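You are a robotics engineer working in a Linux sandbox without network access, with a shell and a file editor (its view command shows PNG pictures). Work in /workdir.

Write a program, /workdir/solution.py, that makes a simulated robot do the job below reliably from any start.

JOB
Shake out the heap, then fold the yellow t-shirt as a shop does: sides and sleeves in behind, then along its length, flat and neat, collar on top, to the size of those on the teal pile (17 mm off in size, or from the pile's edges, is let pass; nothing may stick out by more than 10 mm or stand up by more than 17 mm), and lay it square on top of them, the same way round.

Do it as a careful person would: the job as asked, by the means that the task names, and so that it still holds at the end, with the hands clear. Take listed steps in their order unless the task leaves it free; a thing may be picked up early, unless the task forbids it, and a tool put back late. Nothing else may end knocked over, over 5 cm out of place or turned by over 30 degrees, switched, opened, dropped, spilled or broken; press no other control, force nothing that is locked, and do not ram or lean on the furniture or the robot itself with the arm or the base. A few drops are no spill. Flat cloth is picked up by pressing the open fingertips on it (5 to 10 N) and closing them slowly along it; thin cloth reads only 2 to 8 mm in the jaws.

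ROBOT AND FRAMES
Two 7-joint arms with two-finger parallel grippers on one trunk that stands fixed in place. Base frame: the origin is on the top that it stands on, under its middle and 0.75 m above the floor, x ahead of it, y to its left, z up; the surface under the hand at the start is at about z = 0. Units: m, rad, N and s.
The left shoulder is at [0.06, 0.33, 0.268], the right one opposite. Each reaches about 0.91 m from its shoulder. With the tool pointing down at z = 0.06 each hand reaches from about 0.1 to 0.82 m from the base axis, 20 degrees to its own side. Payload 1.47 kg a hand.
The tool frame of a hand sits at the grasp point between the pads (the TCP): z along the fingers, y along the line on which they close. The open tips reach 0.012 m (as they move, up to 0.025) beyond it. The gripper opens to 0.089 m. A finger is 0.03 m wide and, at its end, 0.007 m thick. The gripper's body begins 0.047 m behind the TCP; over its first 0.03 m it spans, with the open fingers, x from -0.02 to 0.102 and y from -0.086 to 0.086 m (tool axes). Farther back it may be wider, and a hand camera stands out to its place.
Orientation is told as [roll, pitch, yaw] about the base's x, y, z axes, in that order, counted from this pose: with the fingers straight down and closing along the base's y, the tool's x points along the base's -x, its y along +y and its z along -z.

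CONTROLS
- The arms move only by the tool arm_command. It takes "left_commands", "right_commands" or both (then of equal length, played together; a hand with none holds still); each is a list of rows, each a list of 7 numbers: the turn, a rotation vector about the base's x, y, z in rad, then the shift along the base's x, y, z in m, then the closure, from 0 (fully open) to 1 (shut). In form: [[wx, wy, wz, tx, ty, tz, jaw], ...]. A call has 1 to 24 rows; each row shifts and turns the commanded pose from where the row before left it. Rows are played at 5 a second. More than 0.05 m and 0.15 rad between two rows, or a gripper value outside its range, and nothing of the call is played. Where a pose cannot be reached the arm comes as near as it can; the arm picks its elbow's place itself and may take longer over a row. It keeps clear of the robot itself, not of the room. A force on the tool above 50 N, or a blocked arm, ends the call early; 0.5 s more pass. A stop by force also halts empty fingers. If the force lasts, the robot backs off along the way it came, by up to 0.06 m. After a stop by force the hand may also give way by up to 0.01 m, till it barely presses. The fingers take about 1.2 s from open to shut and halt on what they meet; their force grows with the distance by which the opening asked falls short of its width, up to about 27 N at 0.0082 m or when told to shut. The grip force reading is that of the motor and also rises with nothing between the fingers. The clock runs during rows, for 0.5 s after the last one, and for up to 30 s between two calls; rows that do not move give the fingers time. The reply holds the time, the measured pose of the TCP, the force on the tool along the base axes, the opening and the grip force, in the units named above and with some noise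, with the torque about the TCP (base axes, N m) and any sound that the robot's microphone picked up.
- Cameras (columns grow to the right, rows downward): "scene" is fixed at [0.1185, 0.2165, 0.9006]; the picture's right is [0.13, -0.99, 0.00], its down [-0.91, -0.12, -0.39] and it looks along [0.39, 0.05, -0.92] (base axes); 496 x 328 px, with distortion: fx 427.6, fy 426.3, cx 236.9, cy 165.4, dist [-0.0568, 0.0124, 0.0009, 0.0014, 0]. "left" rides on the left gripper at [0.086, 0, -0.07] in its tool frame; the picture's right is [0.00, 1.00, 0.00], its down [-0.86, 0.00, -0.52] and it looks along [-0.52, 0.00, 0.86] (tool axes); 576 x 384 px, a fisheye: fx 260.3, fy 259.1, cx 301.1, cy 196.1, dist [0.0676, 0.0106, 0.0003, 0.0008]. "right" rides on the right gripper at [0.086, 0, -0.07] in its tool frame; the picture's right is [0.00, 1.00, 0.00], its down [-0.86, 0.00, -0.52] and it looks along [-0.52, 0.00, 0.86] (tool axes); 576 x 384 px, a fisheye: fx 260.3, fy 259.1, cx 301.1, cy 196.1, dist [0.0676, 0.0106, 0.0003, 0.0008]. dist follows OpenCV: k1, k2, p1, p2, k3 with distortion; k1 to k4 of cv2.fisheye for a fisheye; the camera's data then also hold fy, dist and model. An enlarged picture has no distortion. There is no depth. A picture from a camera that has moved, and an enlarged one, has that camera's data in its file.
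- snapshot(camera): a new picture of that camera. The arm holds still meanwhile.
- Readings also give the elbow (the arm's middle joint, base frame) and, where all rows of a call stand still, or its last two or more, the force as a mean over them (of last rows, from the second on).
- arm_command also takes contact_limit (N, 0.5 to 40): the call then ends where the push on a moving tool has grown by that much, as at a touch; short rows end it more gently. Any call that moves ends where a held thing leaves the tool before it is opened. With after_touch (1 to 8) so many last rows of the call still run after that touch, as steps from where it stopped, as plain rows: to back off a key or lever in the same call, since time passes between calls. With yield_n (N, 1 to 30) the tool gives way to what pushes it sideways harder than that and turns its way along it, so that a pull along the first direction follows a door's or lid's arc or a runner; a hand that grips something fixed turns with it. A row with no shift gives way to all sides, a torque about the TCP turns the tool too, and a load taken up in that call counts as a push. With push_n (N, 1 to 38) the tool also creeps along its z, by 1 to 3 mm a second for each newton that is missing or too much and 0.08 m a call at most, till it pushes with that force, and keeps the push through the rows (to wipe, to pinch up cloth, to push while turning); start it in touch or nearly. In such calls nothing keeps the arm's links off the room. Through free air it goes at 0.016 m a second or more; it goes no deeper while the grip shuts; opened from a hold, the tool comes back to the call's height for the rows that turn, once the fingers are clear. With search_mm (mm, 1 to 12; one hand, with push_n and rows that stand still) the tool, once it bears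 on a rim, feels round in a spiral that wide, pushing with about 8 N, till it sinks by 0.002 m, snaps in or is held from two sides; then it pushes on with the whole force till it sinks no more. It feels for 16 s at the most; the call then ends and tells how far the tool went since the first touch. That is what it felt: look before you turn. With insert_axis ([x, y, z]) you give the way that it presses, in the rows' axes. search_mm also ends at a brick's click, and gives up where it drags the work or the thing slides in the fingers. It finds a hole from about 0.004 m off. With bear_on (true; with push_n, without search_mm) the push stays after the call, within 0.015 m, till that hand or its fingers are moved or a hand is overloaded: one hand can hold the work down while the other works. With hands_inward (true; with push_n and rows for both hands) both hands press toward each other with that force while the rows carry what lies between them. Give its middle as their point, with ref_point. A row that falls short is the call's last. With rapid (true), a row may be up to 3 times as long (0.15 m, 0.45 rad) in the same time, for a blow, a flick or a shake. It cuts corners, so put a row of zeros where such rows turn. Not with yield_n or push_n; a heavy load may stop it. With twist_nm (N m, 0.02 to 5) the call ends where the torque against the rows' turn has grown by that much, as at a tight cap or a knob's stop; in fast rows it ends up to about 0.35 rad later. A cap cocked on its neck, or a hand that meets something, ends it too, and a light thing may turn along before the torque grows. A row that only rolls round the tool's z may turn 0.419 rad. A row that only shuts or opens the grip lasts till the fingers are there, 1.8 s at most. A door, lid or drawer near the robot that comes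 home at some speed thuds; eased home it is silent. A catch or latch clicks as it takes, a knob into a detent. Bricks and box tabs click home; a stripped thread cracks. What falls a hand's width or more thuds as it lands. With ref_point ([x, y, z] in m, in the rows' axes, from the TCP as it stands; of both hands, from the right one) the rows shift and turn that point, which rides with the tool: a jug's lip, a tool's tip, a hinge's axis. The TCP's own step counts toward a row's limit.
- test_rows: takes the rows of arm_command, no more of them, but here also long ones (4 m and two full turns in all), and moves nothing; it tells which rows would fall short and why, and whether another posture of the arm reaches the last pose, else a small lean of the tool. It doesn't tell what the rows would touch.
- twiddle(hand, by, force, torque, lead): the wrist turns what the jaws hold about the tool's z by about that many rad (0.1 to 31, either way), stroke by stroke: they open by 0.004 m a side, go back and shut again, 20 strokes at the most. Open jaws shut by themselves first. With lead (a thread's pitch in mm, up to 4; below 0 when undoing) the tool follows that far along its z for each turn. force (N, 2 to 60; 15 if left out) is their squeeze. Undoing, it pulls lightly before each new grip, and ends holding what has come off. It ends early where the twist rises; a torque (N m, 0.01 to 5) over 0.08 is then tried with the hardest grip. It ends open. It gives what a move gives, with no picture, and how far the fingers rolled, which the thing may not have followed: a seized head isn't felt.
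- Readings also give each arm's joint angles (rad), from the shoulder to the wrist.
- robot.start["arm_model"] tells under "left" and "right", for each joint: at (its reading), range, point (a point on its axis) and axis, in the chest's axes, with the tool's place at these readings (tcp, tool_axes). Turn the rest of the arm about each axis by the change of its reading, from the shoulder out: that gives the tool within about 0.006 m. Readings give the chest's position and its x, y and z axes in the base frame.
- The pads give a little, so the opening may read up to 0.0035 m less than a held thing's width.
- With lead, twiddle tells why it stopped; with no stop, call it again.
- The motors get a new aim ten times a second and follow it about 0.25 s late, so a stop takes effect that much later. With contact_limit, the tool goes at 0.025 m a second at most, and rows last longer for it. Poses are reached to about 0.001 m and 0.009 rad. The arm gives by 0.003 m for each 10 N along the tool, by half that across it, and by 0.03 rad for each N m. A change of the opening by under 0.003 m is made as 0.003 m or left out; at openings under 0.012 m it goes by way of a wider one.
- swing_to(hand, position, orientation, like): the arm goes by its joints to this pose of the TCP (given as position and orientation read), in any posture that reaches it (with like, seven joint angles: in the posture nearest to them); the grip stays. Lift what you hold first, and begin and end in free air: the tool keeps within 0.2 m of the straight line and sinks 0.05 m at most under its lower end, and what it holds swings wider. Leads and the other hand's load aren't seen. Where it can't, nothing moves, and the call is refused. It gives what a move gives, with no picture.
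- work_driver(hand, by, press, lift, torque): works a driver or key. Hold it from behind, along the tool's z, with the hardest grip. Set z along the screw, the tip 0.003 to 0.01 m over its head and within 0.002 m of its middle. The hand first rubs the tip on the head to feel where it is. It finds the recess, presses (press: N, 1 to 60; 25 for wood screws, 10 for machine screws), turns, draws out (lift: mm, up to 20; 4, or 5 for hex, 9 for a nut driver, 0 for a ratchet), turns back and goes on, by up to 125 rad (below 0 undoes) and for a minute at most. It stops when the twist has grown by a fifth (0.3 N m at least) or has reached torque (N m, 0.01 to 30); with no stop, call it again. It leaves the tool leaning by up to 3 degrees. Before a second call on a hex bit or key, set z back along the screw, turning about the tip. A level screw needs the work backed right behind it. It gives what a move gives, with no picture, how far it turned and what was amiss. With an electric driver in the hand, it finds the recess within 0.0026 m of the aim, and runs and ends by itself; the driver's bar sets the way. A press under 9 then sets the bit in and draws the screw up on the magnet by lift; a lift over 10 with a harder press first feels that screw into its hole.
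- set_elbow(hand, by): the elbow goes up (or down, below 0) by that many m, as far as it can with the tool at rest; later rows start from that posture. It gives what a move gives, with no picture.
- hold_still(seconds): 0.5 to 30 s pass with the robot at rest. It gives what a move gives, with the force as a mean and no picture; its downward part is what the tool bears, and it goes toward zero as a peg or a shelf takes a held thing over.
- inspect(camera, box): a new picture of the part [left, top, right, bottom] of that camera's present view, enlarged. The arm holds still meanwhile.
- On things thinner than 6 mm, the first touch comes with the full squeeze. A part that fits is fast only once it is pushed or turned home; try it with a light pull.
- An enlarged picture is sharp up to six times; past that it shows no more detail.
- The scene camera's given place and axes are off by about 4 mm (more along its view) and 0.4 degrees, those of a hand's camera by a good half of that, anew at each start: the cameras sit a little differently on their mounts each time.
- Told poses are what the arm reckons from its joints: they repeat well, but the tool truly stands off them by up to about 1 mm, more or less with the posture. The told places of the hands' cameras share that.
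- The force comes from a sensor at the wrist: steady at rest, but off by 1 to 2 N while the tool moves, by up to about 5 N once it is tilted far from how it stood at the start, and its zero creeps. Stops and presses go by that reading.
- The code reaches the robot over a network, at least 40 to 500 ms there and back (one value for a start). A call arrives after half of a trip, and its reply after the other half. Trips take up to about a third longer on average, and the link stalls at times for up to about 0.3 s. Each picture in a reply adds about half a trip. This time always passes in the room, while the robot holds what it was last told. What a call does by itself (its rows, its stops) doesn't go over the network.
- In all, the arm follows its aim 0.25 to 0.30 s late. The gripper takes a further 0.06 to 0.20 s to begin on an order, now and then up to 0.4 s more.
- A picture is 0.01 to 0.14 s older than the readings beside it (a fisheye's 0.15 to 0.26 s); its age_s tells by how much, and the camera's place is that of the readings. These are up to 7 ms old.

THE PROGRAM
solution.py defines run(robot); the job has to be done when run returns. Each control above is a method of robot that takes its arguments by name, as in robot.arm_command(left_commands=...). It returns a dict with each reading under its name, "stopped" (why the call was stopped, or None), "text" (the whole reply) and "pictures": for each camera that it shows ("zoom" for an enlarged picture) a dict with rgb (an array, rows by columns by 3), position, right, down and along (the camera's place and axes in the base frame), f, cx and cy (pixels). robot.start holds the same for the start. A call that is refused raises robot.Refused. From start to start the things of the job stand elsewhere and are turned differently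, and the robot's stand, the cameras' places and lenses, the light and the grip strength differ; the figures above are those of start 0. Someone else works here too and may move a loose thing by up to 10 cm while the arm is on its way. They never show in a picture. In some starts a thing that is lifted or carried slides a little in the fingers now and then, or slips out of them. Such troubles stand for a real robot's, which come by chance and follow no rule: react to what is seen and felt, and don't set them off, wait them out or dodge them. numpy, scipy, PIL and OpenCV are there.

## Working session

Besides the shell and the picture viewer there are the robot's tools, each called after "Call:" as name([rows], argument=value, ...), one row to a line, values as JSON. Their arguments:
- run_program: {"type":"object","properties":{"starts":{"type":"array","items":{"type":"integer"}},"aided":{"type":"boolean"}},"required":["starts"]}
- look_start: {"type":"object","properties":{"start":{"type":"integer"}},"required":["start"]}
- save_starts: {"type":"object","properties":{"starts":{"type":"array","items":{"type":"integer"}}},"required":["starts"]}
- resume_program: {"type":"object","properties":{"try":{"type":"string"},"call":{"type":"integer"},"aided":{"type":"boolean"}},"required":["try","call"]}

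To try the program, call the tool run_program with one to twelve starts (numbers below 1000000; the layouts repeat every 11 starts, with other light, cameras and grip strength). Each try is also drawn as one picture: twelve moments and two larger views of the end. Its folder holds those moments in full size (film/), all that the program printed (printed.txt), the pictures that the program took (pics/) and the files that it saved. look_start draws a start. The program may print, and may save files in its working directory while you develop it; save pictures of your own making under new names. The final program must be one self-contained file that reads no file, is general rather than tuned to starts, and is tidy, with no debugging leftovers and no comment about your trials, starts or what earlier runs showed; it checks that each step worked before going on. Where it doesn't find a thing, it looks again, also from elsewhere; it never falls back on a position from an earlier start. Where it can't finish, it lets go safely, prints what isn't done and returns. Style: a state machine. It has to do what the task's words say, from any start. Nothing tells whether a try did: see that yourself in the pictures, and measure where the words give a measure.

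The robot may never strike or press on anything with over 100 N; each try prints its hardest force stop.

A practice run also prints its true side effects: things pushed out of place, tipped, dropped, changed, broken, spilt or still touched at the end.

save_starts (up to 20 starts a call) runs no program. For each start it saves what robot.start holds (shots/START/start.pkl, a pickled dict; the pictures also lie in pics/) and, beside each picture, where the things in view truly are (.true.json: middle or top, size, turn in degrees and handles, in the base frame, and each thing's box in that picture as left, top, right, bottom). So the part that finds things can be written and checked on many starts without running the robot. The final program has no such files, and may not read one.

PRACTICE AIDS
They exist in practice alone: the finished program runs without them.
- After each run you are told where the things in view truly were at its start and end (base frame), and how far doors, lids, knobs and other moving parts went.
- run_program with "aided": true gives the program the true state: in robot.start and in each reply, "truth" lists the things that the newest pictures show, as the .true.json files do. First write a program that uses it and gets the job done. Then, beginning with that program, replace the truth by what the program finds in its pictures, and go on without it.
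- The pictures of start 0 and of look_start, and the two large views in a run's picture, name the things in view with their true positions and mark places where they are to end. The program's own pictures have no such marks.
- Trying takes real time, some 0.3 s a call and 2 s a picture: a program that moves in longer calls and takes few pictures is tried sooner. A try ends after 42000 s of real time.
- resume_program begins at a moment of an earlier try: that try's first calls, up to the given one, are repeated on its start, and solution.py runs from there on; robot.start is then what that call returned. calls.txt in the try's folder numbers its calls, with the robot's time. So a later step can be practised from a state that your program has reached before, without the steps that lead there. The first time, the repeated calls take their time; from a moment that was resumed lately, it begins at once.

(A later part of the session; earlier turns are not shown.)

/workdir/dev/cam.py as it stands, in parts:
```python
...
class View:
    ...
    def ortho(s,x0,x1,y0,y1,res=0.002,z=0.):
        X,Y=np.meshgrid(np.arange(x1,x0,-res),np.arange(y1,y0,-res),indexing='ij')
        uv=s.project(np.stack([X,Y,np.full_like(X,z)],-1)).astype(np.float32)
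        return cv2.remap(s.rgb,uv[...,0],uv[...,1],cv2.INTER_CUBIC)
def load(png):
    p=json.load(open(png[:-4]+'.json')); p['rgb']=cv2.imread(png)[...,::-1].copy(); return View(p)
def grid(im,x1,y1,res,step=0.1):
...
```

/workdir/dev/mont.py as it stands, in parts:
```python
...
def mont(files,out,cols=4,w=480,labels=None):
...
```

Call:
run_program(starts=[0,1,2,3,4,5,7,8,9,10,11,12], aided=true)

```text
start 0: the program ran to its end; ended at 100 s after 48 calls; force stops 0; side effects: none; picture: runs/008_start0/film.png
truly, at the start (base frame, m): yellow t-shirt middle [0.442, 0.291, 0.032], its own corners (two of the hem, then the upper outer ends) [[0.461, 0.368, 0.001], [0.447, 0.297, 0.001], [0.333, 0.273, 0.001], [0.532, 0.321, 0.001]], the middle of its top edge [0.396, 0.218, 0.005], 21% lying open; folded teal t-shirt middle [0.214, 0.06, 0.031], turned -91.0 degrees; folded teal t-shirt middle [0.218, 0.058, 0.01], turned -91.0 degrees
truly, at the end (base frame, m): yellow t-shirt middle [0.427, -0.336, 0.007], its own corners (two of the hem, then the upper outer ends) [[0.63, -0.192, 0.01], [0.572, -0.354, 0.01], [0.37, -0.589, 0.006], [0.333, -0.141, 0.007]], the middle of its top edge [0.244, -0.371, 0.002], 79% lying open; folded teal t-shirt middle [0.214, 0.06, 0.031], turned -91.0 degrees; folded teal t-shirt middle [0.218, 0.058, 0.01], turned -91.0 degrees
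STOP 38 stopped in row 3 (right hand): the held thing left the tool; the commanded pose is now the

start 1: the program ran to its end; ended at 120 s after 48 calls; force stops 0; side effects: none; picture: runs/008_start1/film.png
truly, at the start (base frame, m): yellow t-shirt middle [0.497, 0.276, 0.032], its own corners (two of the hem, then the upper outer ends) [[0.49, 0.355, 0.001], [0.501, 0.283, 0.001], [0.4, 0.224, 0.001], [0.573, 0.334, 0.001]], the middle of its top edge [0.477, 0.192, 0.005], 21% lying open; folded teal t-shirt middle [0.2, 0.134, 0.031], turned -78.0 degrees; folded teal t-shirt middle [0.206, 0.139, 0.01], turned -78.0 degrees
truly, at the end (base frame, m): yellow t-shirt middle [0.488, -0.314, 0.007], its own corners (two of the hem, then the upper outer ends) [[0.624, -0.146, 0.027], [0.648, -0.33, 0.027], [0.473, -0.531, 0.001], [0.357, -0.137, 0.005]], the middle of its top edge [0.298, -0.37, 0.002], 76% lying open; folded teal t-shirt middle [0.2, 0.134, 0.031], turned -78.0 degrees; folded teal t-shirt middle [0.206, 0.139, 0.01], turned -78.0 degrees

start 2: the program ran to its end; ended at 89 s after 48 calls; force stops 0; side effects: none; picture: runs/008_start2/film.png
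truly, at the start (base frame, m): yellow t-shirt middle [0.495, 0.302, 0.032], its own corners (two of the hem, then the upper outer ends) [[0.503, 0.381, 0.001], [0.499, 0.308, 0.001], [0.389, 0.269, 0.001], [0.579, 0.343, 0.001]], the middle of its top edge [0.459, 0.223, 0.005], 21% lying open; folded teal t-shirt middle [0.206, 0.067, 0.031], turned -76.0 degrees; folded teal t-shirt middle [0.212, 0.071, 0.01], turned -76.0 degrees
truly, at the end (base frame, m): yellow t-shirt middle [0.435, -0.333, 0.007], its own corners (two of the hem, then the upper outer ends) [[0.648, -0.185, 0.01], [0.592, -0.382, 0.009], [0.347, -0.58, 0.009], [0.339, -0.113, 0.007]], the middle of its top edge [0.252, -0.354, 0.002], 83% lying open; folded teal t-shirt middle [0.206, 0.067, 0.031], turned -76.0 degrees; folded teal t-shirt middle [0.212, 0.071, 0.01], turned -76.0 degrees
STOP 38 stopped in row 3 (right hand): the held thing left the tool; the commanded pose is now the

start 3: the program ran to its end; ended at 111 s after 48 calls; force stops 0; side effects: none; picture: runs/008_start3/film.png
truly, at the start (base frame, m): yellow t-shirt middle [0.467, 0.27, 0.032], its own corners (two of the hem, then the upper outer ends) [[0.433, 0.342, 0.001], [0.468, 0.277, 0.001], [0.393, 0.187, 0.001], [0.518, 0.349, 0.001]], the middle of its top edge [0.477, 0.183, 0.005], 20% lying open; letter tray middle [0.625, 0.29, 0.614], turned -90.0 degrees; folded teal t-shirt middle [0.21, 0.049, 0.031], turned -60.0 degrees; folded teal t-shirt middle [0.214, 0.046, 0.01], turned -60.0 degrees
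truly, at the end (base frame, m): yellow t-shirt middle [0.508, -0.32, 0.007], its own corners (two of the hem, then the upper outer ends) [[0.636, -0.231, 0.015], [0.654, -0.337, 0.02], [0.486, -0.532, 0.001], [0.389, -0.134, 0.008]], the middle of its top edge [0.317, -0.365, 0.002], 76% lying open; folded teal t-shirt middle [0.21, 0.049, 0.031], turned -60.0 degrees; folded teal t-shirt middle [0.214, 0.046, 0.01], turned -60.0 degrees

start 4: the program ran to its end; ended at 107 s after 48 calls; force stops 0; side effects: none; picture: runs/008_start4/film.png
truly, at the start (base frame, m): yellow t-shirt middle [0.501, 0.291, 0.032], its own corners (two of the hem, then the upper outer ends) [[0.516, 0.369, 0.001], [0.506, 0.296, 0.001], [0.394, 0.267, 0.001], [0.589, 0.325, 0.001]], the middle of its top edge [0.459, 0.215, 0.005], 21% lying open; folded teal t-shirt middle [0.235, 0.075, 0.031], turned -57.0 degrees; folded teal t-shirt middle [0.238, 0.073, 0.01], turned -57.0 degrees
truly, at the end (base frame, m): yellow t-shirt middle [0.451, -0.329, 0.008], its own corners (two of the hem, then the upper outer ends) [[0.595, -0.151, 0.005], [0.629, -0.416, 0.017], [0.437, -0.522, 0.003], [0.367, -0.162, 0.016]], the middle of its top edge [0.258, -0.372, 0.004], 71% lying open; folded teal t-shirt middle [0.235, 0.075, 0.031], turned -57.0 degrees; folded teal t-shirt middle [0.238, 0.073, 0.01], turned -57.0 degrees

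start 5: the program ran to its end; ended at 99 s after 48 calls; force stops 0; side effects: none; picture: runs/008_start5/film.png
truly, at the start (base frame, m): yellow t-shirt middle [0.502, 0.26, 0.032], its own corners (two of the hem, then the upper outer ends) [[0.527, 0.335, 0.001], [0.507, 0.265, 0.001], [0.392, 0.251, 0.001], [0.593, 0.282, 0.001]], the middle of its top edge [0.449, 0.191, 0.005], 20% lying open; folded teal t-shirt middle [0.228, 0.081, 0.031], turned -90.0 degrees; folded teal t-shirt middle [0.233, 0.08, 0.01], turned -90.0 degrees; letter e tile middle [0.575, 0.388, 0.626], turned -90.0 degrees; letter a tile middle [0.575, 0.339, 0.626], turned -90.0 degrees; letter k tile middle [0.625, 0.388, 0.626], turned 90.0 degrees; letter o tile middle [0.625, 0.339, 0.626], turned -90.0 degrees; letter tray middle [0.625, 0.29, 0.614], turned -90.0 degrees
truly, at the end (base frame, m): yellow t-shirt middle [0.483, -0.328, 0.007], its own corners (two of the hem, then the upper outer ends) [[0.605, -0.152, 0.011], [0.634, -0.412, 0.022], [0.509, -0.479, 0.001], [0.322, -0.147, 0.01]], the middle of its top edge [0.299, -0.403, 0.002], 72% lying open; folded teal t-shirt middle [0.228, 0.081, 0.031], turned -90.0 degrees; folded teal t-shirt middle [0.233, 0.08, 0.01], turned -90.0 degrees

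start 7: the program ran to its end; ended at 89 s after 48 calls; force stops 0; side effects: none; picture: runs/008_start7/film.png
truly, at the start (base frame, m): yellow t-shirt middle [0.52, 0.322, 0.032], its own corners (two of the hem, then the upper outer ends) [[0.505, 0.4, 0.001], [0.522, 0.329, 0.001], [0.428, 0.261, 0.001], [0.589, 0.387, 0.001]], the middle of its top edge [0.508, 0.236, 0.005], 20% lying open; cookie stamp block middle [0.625, 0.02, 0.632], turned -90.0 degrees; folded teal t-shirt middle [0.214, 0.094, 0.031], turned -76.0 degrees; folded teal t-shirt middle [0.219, 0.098, 0.01], turned -76.0 degrees; letter tray middle [0.625, 0.29, 0.614], turned -90.0 degrees
truly, at the end (base frame, m): yellow t-shirt middle [0.46, -0.324, 0.008], its own corners (two of the hem, then the upper outer ends) [[0.65, -0.251, 0.012], [0.683, -0.362, 0.011], [0.474, -0.463, 0.001], [0.337, -0.151, 0.003]], the middle of its top edge [0.272, -0.389, 0.002], 68% lying open; folded teal t-shirt middle [0.214, 0.094, 0.031], turned -76.0 degrees; folded teal t-shirt middle [0.219, 0.098, 0.01], turned -76.0 degrees

start 8: the program ran to its end; ended at 112 s after 48 calls; force stops 0; side effects: none; picture: runs/008_start8/film.png
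truly, at the start (base frame, m): yellow t-shirt middle [0.46, 0.289, 0.032], its own corners (two of the hem, then the upper outer ends) [[0.453, 0.368, 0.001], [0.464, 0.296, 0.001], [0.363, 0.237, 0.001], [0.536, 0.347, 0.001]], the middle of its top edge [0.44, 0.205, 0.005], 21% lying open; folded teal t-shirt middle [0.2, 0.062, 0.031], turned -76.0 degrees; folded teal t-shirt middle [0.206, 0.066, 0.01], turned -76.0 degrees
truly, at the end (base frame, m): yellow t-shirt middle [0.499, -0.321, 0.01], its own corners (two of the hem, then the upper outer ends) [[0.628, -0.237, 0.014], [0.649, -0.343, 0.023], [0.46, -0.433, 0.017], [0.403, -0.249, 0.023]], the middle of its top edge [0.312, -0.38, 0.002], 55% lying open; folded teal t-shirt middle [0.2, 0.062, 0.031], turned -76.0 degrees; folded teal t-shirt middle [0.206, 0.066, 0.01], turned -76.0 degrees
OFF 46 right [ 0.023 -0.001 -0.024  0.026 -0.    -0.065  0.   ]

start 9: the program ran to its end; ended at 93 s after 48 calls; force stops 0; side effects: none; picture: runs/008_start9/film.png
truly, at the start (base frame, m): yellow t-shirt middle [0.498, 0.285, 0.032], its own corners (two of the hem, then the upper outer ends) [[0.499, 0.364, 0.001], [0.502, 0.291, 0.001], [0.396, 0.242, 0.001], [0.578, 0.334, 0.001]], the middle of its top edge [0.47, 0.202, 0.005], 20% lying open; folded teal t-shirt middle [0.229, 0.044, 0.031], turned -79.0 degrees; folded teal t-shirt middle [0.235, 0.049, 0.01], turned -79.0 degrees
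truly, at the end (base frame, m): yellow t-shirt middle [0.448, -0.313, 0.008], its own corners (two of the hem, then the upper outer ends) [[0.644, -0.236, 0.012], [0.667, -0.363, 0.01], [0.339, -0.32, 0.027], [0.358, -0.174, 0.011]], the middle of its top edge [0.265, -0.387, 0.002], 59% lying open; folded teal t-shirt middle [0.229, 0.044, 0.031], turned -79.0 degrees; folded teal t-shirt middle [0.235, 0.049, 0.01], turned -79.0 degrees

start 10: the program ran to its end; ended at 100 s after 48 calls; force stops 0; side effects: none; picture: runs/008_start10/film.png
truly, at the start (base frame, m): yellow t-shirt middle [0.51, 0.271, 0.032], its own corners (two of the hem, then the upper outer ends) [[0.51, 0.35, 0.001], [0.514, 0.277, 0.001], [0.409, 0.226, 0.001], [0.59, 0.321, 0.001]], the middle of its top edge [0.483, 0.188, 0.005], 21% lying open; folded teal t-shirt middle [0.258, 0.041, 0.031], turned -121.0 degrees; folded teal t-shirt middle [0.258, 0.042, 0.01], turned -121.0 degrees
truly, at the end (base frame, m): yellow t-shirt middle [0.496, -0.322, 0.007], its own corners (two of the hem, then the upper outer ends) [[0.674, -0.203, 0.006], [0.719, -0.373, 0.009], [0.491, -0.52, 0.01], [0.38, -0.138, 0.004]], the middle of its top edge [0.302, -0.375, 0.002], 75% lying open; folded teal t-shirt middle [0.258, 0.041, 0.031], turned -121.0 degrees; folded teal t-shirt middle [0.258, 0.042, 0.01], turned -121.0 degrees

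start 11: the program ran to its end; ended at 96 s after 48 calls; force stops 0; side effects: none; picture: runs/008_start11/film.png
truly, at the start (base frame, m): yellow t-shirt middle [0.442, 0.292, 0.032], its own corners (two of the hem, then the upper outer ends) [[0.461, 0.369, 0.001], [0.447, 0.297, 0.001], [0.333, 0.274, 0.001], [0.532, 0.321, 0.001]], the middle of its top edge [0.395, 0.218, 0.005], 21% lying open; letter v tile middle [0.575, 0.192, 0.626], turned -90.0 degrees; folded teal t-shirt middle [0.214, 0.06, 0.031], turned -91.0 degrees; folded teal t-shirt middle [0.218, 0.058, 0.01], turned -91.0 degrees; letter tray middle [0.625, 0.29, 0.614], turned -90.0 degrees
truly, at the end (base frame, m): yellow t-shirt middle [0.435, -0.323, 0.008], its own corners (two of the hem, then the upper outer ends) [[0.633, -0.2, 0.007], [0.677, -0.394, 0.01], [0.331, -0.428, 0.024], [0.314, -0.252, 0.012]], the middle of its top edge [0.251, -0.362, 0.004], 72% lying open; folded teal t-shirt middle [0.214, 0.06, 0.031], turned -91.0 degrees; folded teal t-shirt middle [0.218, 0.058, 0.01], turned -91.0 degrees; letter v tile middle [0.575, 0.192, 0.626], turned -90.0 degrees

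start 12: the program ran to its end; ended at 95 s after 48 calls; force stops 0; side effects: none; picture: runs/008_start12/film.png
truly, at the start (base frame, m): yellow t-shirt middle [0.497, 0.276, 0.032], its own corners (two of the hem, then the upper outer ends) [[0.491, 0.355, 0.001], [0.501, 0.283, 0.001], [0.4, 0.224, 0.001], [0.573, 0.333, 0.001]], the middle of its top edge [0.477, 0.192, 0.005], 21% lying open; folded teal t-shirt middle [0.2, 0.133, 0.031], turned -78.0 degrees; folded teal t-shirt middle [0.206, 0.139, 0.01], turned -78.0 degrees; letter tray middle [0.625, 0.29, 0.614], turned -90.0 degrees; letter e tile middle [0.575, 0.241, 0.626], turned -90.0 degrees
truly, at the end (base frame, m): yellow t-shirt middle [0.492, -0.327, 0.007], its own corners (two of the hem, then the upper outer ends) [[0.649, -0.129, 0.008], [0.69, -0.352, 0.021], [0.492, -0.497, 0.002], [0.339, -0.17, 0.003]], the middle of its top edge [0.308, -0.413, 0.002], 76% lying open; folded teal t-shirt middle [0.2, 0.133, 0.031], turned -78.0 degrees; folded teal t-shirt middle [0.206, 0.139, 0.01], turned -78.0 degrees; letter e tile middle [0.575, 0.241, 0.626], turned -90.0 degrees
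```

```bash
cd /workdir; ls runs/008_start0/pics | grep png | tr '\n' ' '; cat runs/008_start0/log.txt | cut -c1-300; cat dev/mont.py
```

```text
000_left.png 000_right.png 000_scene.png 002_left.png 003_right.png 006_left.png 007_right.png 016_right.png 018_left.png 019_right.png 023_right.png 029_right.png 030_zoom.png 038_right.png 046_right.png 054_right.png 062_right.png 063_zoom.png variant 0 0
  TRUTH start [[0.461, 0.368, 0.001], [0.447, 0.297, 0.001], [0.333, 0.273, 0.001], [0.532, 0.321, 0.001]] neck [0.396, 0.218, 0.005] top 0.111 open 0.21
  TRUTH  left [[0.461, 0.368, 0.001], [0.447, 0.297, 0.001], [0.333, 0.273, 0.001], [0.532, 0.321, 0.001]] neck [0.396, 0.218, 0.005] top 0.111 open 0.21
  TRUTH  right [[0.461, 0.368, 0.001], [0.447, 0.297, 0.001], [0.333, 0.273, 0.001], [0.532, 0.321, 0.001]] neck [0.396, 0.218, 0.005] top 0.111 open 0.21
[  28s t=6.6 #4] above l [0.547, 0.326, 0.171, -2.906, -0.002, -0.0] f[-0.1, -0.1, 0.2] g0.0416 r [0.33, 0.275, 0.17, -4.225, -0.188, 0.354] f[-0.1, -0.1, 0.0] g0.0496 q [0.03, 0.09, -0.03, 2.03, 0.0, 1.02, 0.24] [0.43, 0.66, 0.81, 1.54, -0.16, 0.88, 2.24]
  TRUTH  left [[0.461, 0.368, 0.001], [0.447, 0.297, 0.001], [0.333, 0.273, 0.001], [0.532, 0.321, 0.001]] neck [0.396, 0.218, 0.005] top 0.111 open 0.21
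  TRUTH  right [[0.461, 0.368, 0.001], [0.447, 0.297, 0.001], [0.333, 0.273, 0.001], [0.532, 0.321, 0.001]] neck [0.396, 0.218, 0.005] top 0.111 open 0.21
[ 216s t=11.5 #7] pinched l [0.547, 0.326, 0.001, -2.908, -0.001, -0.002] f[-0.3, -0.1, 1.7] g0.0032 r [0.333, 0.278, 0.007, -4.218, -0.179, 0.364] f[1.3, 1.0, 8.0] g0.0036 q [0.03, 0.39, -0.02, 2.17, 0.02, 0.57, 0.23] [0.52, 0.91, 0.66, 1.63, -0.28, 0.55, 2.22]
[ 455s t=16.5 #8] high l [0.33, 0.201, 0.42, -1.576, 0.199, -0.005] f[-0.4, -1.6, -0.4] g0.0032 r [0.329, -0.283, 0.42, -2.886, 0.199, 0.006] f[0.0, 1.9, -0.4] g0.0036 q [-0.01, -0.73, 0.29, 2.05, 0.15, 1.61, 1.81] [-1.55, 1.08, 2.68, 2.03, -0.67, 2.0, 0.76]
[ 701s t=21.9 #9] laid l [0.611, -0.048, 0.012, -1.574, 0.295, 0.001] f[-0.7, -1.2, 0.0] g0.0032 r [0.61, -0.533, 0.012, -2.887, 0.298, -0.002] f[-0.1, 1.5, 0.2] g0.0036 q [0.14, 0.88, 0.65, 1.56, -0.98, 0.79, 2.81] [-1.55, 1.72, 1.62, 1.95, -1.8, 1.39, 0.14]
[ 756s t=24.8 #10] released l [0.596, -0.049, 0.069, -1.569, 0.299, 0.002] f[-0.5, 0.4, -0.3] g0.0252 r [0.596, -0.533, 0.07, -2.887, 0.298, -0.002] f[-0.3, -0.1, 0.2] g0.0256 q [0.11, 0.74, 0.71, 1.63, -0.9, 0.85, 2.78] [-1.58, 1.65, 1.72, 2.0, -1.7, 1.46, 0.14]
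[ 766s t=27.9 #11] look S1 l [0.401, 0.218, 0.2, -1.571, 0.0, 0.003] f[0.0, 0.1, 0.0] g0.0404 r [0.425, -0.291, 0.312, -3.137, 0.689, 0.005] f[-0.1, -0.1, 0.2] g0.0884 q [-0.51, -0.51, 0.73, 2.4, 0.36, 1.16, 1.58] [-1.69, 1.49, 2.51, 2.65, -1.28, 1.56, 1.05]
  TRUTH S1 right [[0.34, -0.165, 0.002], [0.376, -0.463, 0.002], [0.629, -0.525, 0.003], [0.613, -0.069, 0.021]] neck [0.544, -0.291, 0.002] top 0.041 open 0.69
  TRUTH  left [[0.34, -0.165, 0.002], [0.376, -0.463, 0.002], [0.629, -0.525, 0.003], [0.613, -0.069, 0.021]] neck [0.544, -0.291, 0.002] top 0.041 open 0.69
  TRUTH  right [[0.34, -0.165, 0.002], [0.376, -0.463, 0.002], [0.629, -0.525, 0.003], [0.613, -0.069, 0.021]] neck [0.544, -0.291, 0.002] top 0.041 open 0.69
[ 872s t=35.4 #16] pinched l [0.345, -0.174, 0.002, -4.656, -0.0, 0.001] f[-0.6, 0.5, 3.1] g0.0024 r [0.359, -0.446, 0.002, -4.665, 0.004, -0.003] f[1.3, 0.1, 5.6] g0.0020 q [0.36, 0.86, 0.84, 1.72, -0.78, 0.93, 0.01] [-2.07, 1.47, 1.58, 2.66, -1.52, 1.49, 2.11]
[1029s t=39.3 #17] hem high l [0.207, -0.245, 0.46, -4.492, 0.064, -0.268] f[-0.5, -0.3, -0.5] g0.0024 r [0.264, -0.506, 0.46, -4.489, -0.0, 0.002] f[-0.1, 0.2, -0.1] g0.0020 q [0.68, 0.46, 1.06, 0.97, -0.48, 1.64, 0.18] [-2.06, 1.04, 2.59, 1.68, -0.66, 2.32, 1.65]
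  TRUTH hang right [[0.204, -0.239, 0.458], [0.26, -0.526, 0.459], [0.249, -0.548, 0.111], [0.188, -0.203, 0.145]] neck [0.211, -0.375, 0.039] top 0.475 open 0.17
[1211s t=44.6 #19] laid2 l [0.616, -0.154, 0.008, -4.49, 0.23, -0.023] f[-0.5, 0.4, -0.2] g0.0024 r [0.675, -0.417, 0.008, -4.487, 0.552, 0.004] f[-0.1, 0.0, 0.1] g0.0016 q [0.4, 1.16, 0.68, 1.03, -0.9, 1.03, -0.21] [-1.36, 1.48, 1.38, 2.0, -1.96, 0.93, 2.14]
[1292s t=47.5 #20] released l [0.605, -0.152, 0.067, -4.49, 0.229, -0.026] f[-0.4, 0.4, -0.1] g0.0256 r [0.649, -0.415, 0.061, -4.488, 0.552, 0.002] f[-0.1, -0.1, 0.2] g0.0248 q [0.38, 1.04, 0.72, 1.09, -0.86, 1.09, -0.22] [-1.46, 1.4, 1.48, 2.12, -1.86, 0.98, 2.14]
[1350s t=50.4 #21] look S2 l [0.402, 0.218, 0.199, -4.492, 0.001, -0.005] f[-0.3, 0.1, -0.1] g0.0392 r [0.435, -0.331, 0.312, -3.139, 0.689, 0.003] f[0.2, 0.0, -0.2] g0.0888 q [-1.72, 0.68, 2.2, 2.39, -0.56, 1.25, -0.55] [-1.96, 1.42, 2.47, 2.65, -1.21, 1.36, 0.87]
  TRUTH S2 right [[0.63, -0.191, 0.01], [0.572, -0.352, 0.01], [0.366, -0.578, 0.006], [0.334, -0.152, 0.011]] neck [0.241, -0.367, 0.002] top 0.046 open 0.77
[1403s t=55.7 #25] pinched l [0.402, 0.218, 0.199, -4.492, -0.001, -0.005] f[0.0, 0.0, 0.1] g0.0392 r [0.32, -0.12, 0.001, -2.92, 0.003, -0.002] f[0.0, 0.0, 0.4] g0.0000 q [-1.72, 0.68, 2.2, 2.38, -0.56, 1.25, -0.55] [-0.93, 0.67, 1.47, 2.65, -1.1, 0.77, 1.24]
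[1416s t=58.9 #26] folded l [0.402, 0.218, 0.2, -4.492, -0.001, -0.005] f[0.0, 0.1, 0.1] g0.0396 r [0.364, -0.366, 0.014, -2.926, -0.131, 0.588] f[0.0, 0.2, -0.1] g0.0000 q [-1.72, 0.68, 2.2, 2.38, -0.56, 1.25, -0.55] [-1.98, 1.38, 1.42, 2.46, -0.94, 1.24, 0.07]
[1440s t=61.1 #27] released l [0.402, 0.218, 0.2, -4.492, -0.001, -0.005] f[0.1, 0.1, 0.0] g0.0396 r [0.369, -0.388, 0.057, -2.919, -0.128, 0.585] f[0.0, 0.0, 0.2] g0.0248 q [-1.72, 0.68, 2.2, 2.38, -0.56, 1.25, -0.55] [-2.01, 1.35, 1.55, 2.41, -0.83, 1.33, 0.03]
[1446s t=63.2 #28] look F0s l [0.402, 0.218, 0.2, -4.492, -0.001, -0.004] f[0.0, 0.0, 0.0] g0.0396 r [0.434, -0.331, 0.312, -3.142, 0.691, -0.004] f[-0.1, -0.2, 0.1] g0.0888 q [-1.72, 0.68, 2.2, 2.38, -0.56, 1.25, -0.55] [-2.27, 1.21, 2.54, 2.69, -1.0, 1.04, 0.74]
  TRUTH F0s right [[0.63, -0.191, 0.01], [0.572, -0.352, 0.01], [0.366, -0.578, 0.006], [0.333, -0.14, 0.007]] neck [0.241, -0.367, 0.002] top 0.046 open 0.78
[1481s t=69.3 #31] pinched l [0.402, 0.219, 0.199, -4.491, -0.0, 0.002] f[0.1, 0.0, 0.1] g0.0396 r [0.598, -0.143, 0.001, -2.918, 0.124, 0.028] f[-0.4, 0.0, 4.3] g0.0000 q [-1.71, 0.67, 2.2, 2.38, -0.56, 1.25, -0.55] [-0.46, 0.79, 0.88, 1.91, -0.93, 0.75, 0.71]
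[1489s t=72.4 #32] folded l [0.402, 0.219, 0.199, -4.491, -0.0, 0.002] f[-0.1, -0.2, 0.2] g0.0396 r [0.618, -0.231, 0.013, -2.928, -0.003, 0.614] f[-0.1, -0.1, 0.2] g0.0000 q [-1.71, 0.67, 2.2, 2.38, -0.56, 1.25, -0.55] [-1.0, 1.17, 1.15, 1.83, -0.56, 0.81, 0.03]
[1511s t=74.5 #33] released l [0.402, 0.219, 0.199, -4.491, -0.0, 0.002] f[-0.1, -0.1, 0.1] g0.0396 r [0.618, -0.254, 0.056, -2.918, -0.006, 0.613] f[0.2, -0.2, 0.1] g0.0248 q [-1.71, 0.67, 2.2, 2.38, -0.56, 1.25, -0.55] [-1.07, 1.13, 1.23, 1.81, -0.53, 0.92, 0.02]
[1516s t=76.7 #34] look F0h l [0.402, 0.218, 0.199, -4.492, -0.001, 0.003] f[0.0, 0.0, 0.2] g0.0396 r [0.434, -0.332, 0.309, -3.143, 0.69, -0.009] f[0.0, -0.2, 0.6] g0.0884 q [-1.71, 0.67, 2.2, 2.38, -0.56, 1.25, -0.55] [-2.46, 1.1, 2.62, 2.71, -0.85, 0.89, 0.63]
  TRUTH F0h right [[0.63, -0.191, 0.01], [0.572, -0.352, 0.01], [0.366, -0.578, 0.006], [0.333, -0.14, 0.007]] neck [0.241, -0.367, 0.002] top 0.046 open 0.78
[1584s t=81.6 #37] pinched l [0.402, 0.219, 0.199, -4.491, -0.0, 0.002] f[0.0, -0.1, 0.2] g0.0396 r [0.422, -0.563, 0.001, -2.922, -0.001, 0.003] f[-0.8, 0.3, 5.6] g0.0000 q [-1.71, 0.67, 2.2, 2.38, -0.56, 1.25, -0.55] [-1.85, 0.85, 1.28, 2.3, -1.11, 0.93, -0.04]
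[1608s t=82.8 #38] folded l [0.402, 0.219, 0.199, -4.491, -0.0, 0.002] f[-0.1, -0.1, 0.0] g0.0396 r [0.408, -0.519, 0.07, -2.922, 0.04, -0.164] f[0.5, -0.2, 0.4] g0.0000 q [-1.71, 0.67, 2.2, 2.38, -0.56, 1.25, -0.55] [-2.1, 0.67, 1.68, 2.51, -1.08, 0.95, 0.12]
[1614s t=85.0 #39] released l [0.402, 0.219, 0.199, -4.491, -0.0, 0.002] f[-0.1, -0.1, 0.1] g0.0396 r [0.406, -0.512, 0.119, -2.916, 0.041, -0.164] f[-0.4, 0.0, 0.2] g0.0248 q [-1.71, 0.67, 2.2, 2.38, -0.56, 1.25, -0.55] [-2.22, 0.72, 1.9, 2.48, -0.98, 1.09, 0.07]
[1622s t=87.7 #40] look F1s l [0.402, 0.219, 0.199, -4.491, -0.0, 0.002] f[-0.1, -0.1, 0.1] g0.0396 r [0.435, -0.331, 0.312, -3.136, 0.69, 0.004] f[0.0, -0.2, 0.1] g0.0888 q [-1.71, 0.67, 2.2, 2.38, -0.56, 1.25, -0.55] [-2.42, 1.13, 2.6, 2.7, -0.88, 0.92, 0.64]
  TRUTH F1s right [[0.63, -0.192, 0.01], [0.572, -0.354, 0.01], [0.37, -0.589, 0.006], [0.333, -0.141, 0.007]] neck [0.244, -0.371, 0.002] top 0.046 open 0.79
[1639s t=92.6 #43] pinched l [0.402, 0.219, 0.199, -4.491, -0.0, 0.002] f[0.0, -0.1, 0.2] g0.0396 r [0.665, -0.428, 0.007, -2.912, 0.57, 0.13] f[-1.9, 3.1, 13.1] g0.0000 q [-1.71, 0.67, 2.2, 2.38, -0.56, 1.25, -0.55] [-1.12, 0.91, 0.84, 1.99, -1.45, 0.19, 0.52]
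[1647s t=94.9 #44] folded l [0.402, 0.219, 0.199, -4.491, -0.0, 0.002] f[-0.2, -0.1, 0.1] g0.0396 r [0.643, -0.344, 0.013, -2.923, 0.695, -0.464] f[-0.2, 0.1, 0.3] g0.0000 q [-1.71, 0.67, 2.2, 2.38, -0.56, 1.25, -0.55] [-0.66, 0.68, 0.82, 2.17, -2.05, 0.89, 1.46]
[1654s t=97.0 #45] released l [0.402, 0.219, 0.199, -4.491, -0.0, 0.002] f[-0.2, -0.1, 0.2] g0.0396 r [0.618, -0.327, 0.05, -2.919, 0.688, -0.461] f[-0.2, -0.2, 0.1] g0.0248 q [-1.71, 0.67, 2.2, 2.38, -0.56, 1.25, -0.55] [-0.7, 0.52, 0.9, 2.26, -1.92, 0.86, 1.44]
[1660s t=99.2 #46] look F1h l [0.402, 0.219, 0.199, -4.491, -0.0, 0.002] f[-0.3, 0.1, 0.0] g0.0396 r [0.435, -0.33, 0.312, -3.136, 0.698, -0.0] f[-0.1, -0.3, 0.5] g0.0884 q [-1.71, 0.67, 2.2, 2.38, -0.56, 1.25, -0.55] [0.13, -0.96, -0.11, 2.77, -0.19, 0.63, 0.13]
  TRUTH F1h right [[0.63, -0.192, 0.01], [0.572, -0.354, 0.01], [0.37, -0.589, 0.006], [0.333, -0.141, 0.007]] neck [0.244, -0.371, 0.002] top 0.046 open 0.79
import sys,cv2,numpy as np
def mont(files,out,cols=4,w=480,labels=None):
    ims=[]
    for i,f in enumerate(files):
        im=cv2.imread(f) if isinstance(f,str) else f
        h=int(im.shape[0]*w/im.shape[1]); im=cv2.resize(im,(w,h),interpolation=cv2.INTER_AREA if w<im.shape[1] else cv2.INTER_CUBIC)
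        lab=labels[i] if labels else (f[-28:] if isinstance(f,str) else str(i))
        cv2.putText(im,lab,(3,14),0,0.45,(0,0,255),1)
        ims.append(im)
    H=max(i.shape[0] for i in ims)
    ims=[np.pad(i,((0,H-i.shape[0]),(0,0),(0,0))) for i in ims]
    while len(ims)%cols: ims.append(ims[0]*0)
    cv2.imwrite(out,np.vstack([np.hstack(ims[i:i+cols]) for i in range(0,len(ims),cols)]))
if __name__=='__main__':
    mont(sys.argv[4:],sys.argv[1],int(sys.argv[2]),int(sys.argv[3]))
```

```bash
cd /workdir; cat > dev/orth.py <<'E'
"""python3 dev/orth.py out cols files... : top views of hand-camera pictures, x 0.12..0.78, y -0.68..0.02"""
import sys,os; sys.path.insert(0,'/workdir/dev')
from cam import *; from mont import mont
box=eval(os.environ.get('BOX','(0.12,0.78,-0.68,0.02)')); W=int(os.environ.get('W',380)); z=float(os.environ.get('Z',0.004))
ims=[];labs=[]
for f in sys.argv[3:]:
    res=(box[3]-box[2])/W; im=load(f).ortho(*box,res=res,z=z); im=grid(im,box[1],box[3],res) if not os.environ.get('NOGRID') else im
    ims.append(np.ascontiguousarray(im[...,::-1])); p=f.split('/'); labs.append(p[-3]+' '+p[-1][:-4])
mont(ims,sys.argv[1],int(sys.argv[2]),W,labs)
E
S="0 1 2 3 4 5 7 8 9 10 11 12"
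python3 dev/orth.py view/s1.png 4 $(for s in $S; do echo runs/008_start$s/pics/016_right.png; done)
python3 dev/orth.py view/s2.png 4 $(for s in $S; do echo runs/008_start$s/pics/029_right.png; done)
python3 dev/orth.py view/s3.png 4 $(for s in $S; do echo runs/008_start$s/pics/062_right.png; done)
```

```text
Traceback (most recent call last):
  File "/workdir/dev/orth.py", line 7, in <module>
    res=(box[3]-box[2])/W; im=load(f).ortho(*box,res=res,z=z); im=grid(im,box[1],box[3],res) if not os.environ.get('NOGRID') else im
                              ~~~~^^^
  File "/workdir/dev/cam.py", line 38, in load
    p=json.load(open(png[:-4]+'.json')); p['rgb']=cv2.imread(png)[...,::-1].copy(); return View(p)
                ~~~~^^^^^^^^^^^^^^^^^^
FileNotFoundError: [Errno 2] No such file or directory: 'runs/008_start2/pics/016_right.json'
Traceback (most recent call last):
  File "/workdir/dev/orth.py", line 7, in <module>
    res=(box[3]-box[2])/W; im=load(f).ortho(*box,res=res,z=z); im=grid(im,box[1],box[3],res) if not os.environ.get('NOGRID') else im
                              ~~~~^^^
  File "/workdir/dev/cam.py", line 38, in load
    p=json.load(open(png[:-4]+'.json')); p['rgb']=cv2.imread(png)[...,::-1].copy(); return View(p)
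                ~~~~^^^^^^^^^^^^^^^^^^
FileNotFoundError: [Errno 2] No such file or directory: 'runs/008_start1/pics/029_right.json'
Traceback (most recent call last):
  File "/workdir/dev/orth.py", line 7, in <module>
    res=(box[3]-box[2])/W; im=load(f).ortho(*box,res=res,z=z); im=grid(im,box[1],box[3],res) if not os.environ.get('NOGRID') else im
                              ~~~~^^^
  File "/workdir/dev/cam.py", line 38, in load
    p=json.load(open(png[:-4]+'.json')); p['rgb']=cv2.imread(png)[...,::-1].copy(); return View(p)
                ~~~~^^^^^^^^^^^^^^^^^^
FileNotFoundError: [Errno 2] No such file or directory: 'runs/008_start1/pics/062_right.json'
```

View /workdir/view/s1.png

```text
The path /workdir/view/s1.png does not exist. Please provide a valid path.
```

View /workdir/view/s2.png

```text
The path /workdir/view/s2.png does not exist. Please provide a valid path.
```

View /workdir/view/s3.png

```text
The path /workdir/view/s3.png does not exist. Please provide a valid path.
```

```bash
cd /workdir; cat > dev/nth.sh <<'E'
#!/bin/bash
# nth.sh run n pattern : the n-th picture matching pattern of each start of a run
for d in $(ls -d runs/$1_start* | sort -V); do ls $d/pics/*_${3:-right}.png | sed -n "$2p"; done
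E
chmod +x dev/nth.sh
python3 dev/orth.py view/s1.png 4 $(dev/nth.sh 008 4); python3 dev/orth.py view/s2.png 4 $(dev/nth.sh 008 7); python3 dev/orth.py view/s3.png 4 $(dev/nth.sh 008 11)
```

```text
(no output)
```

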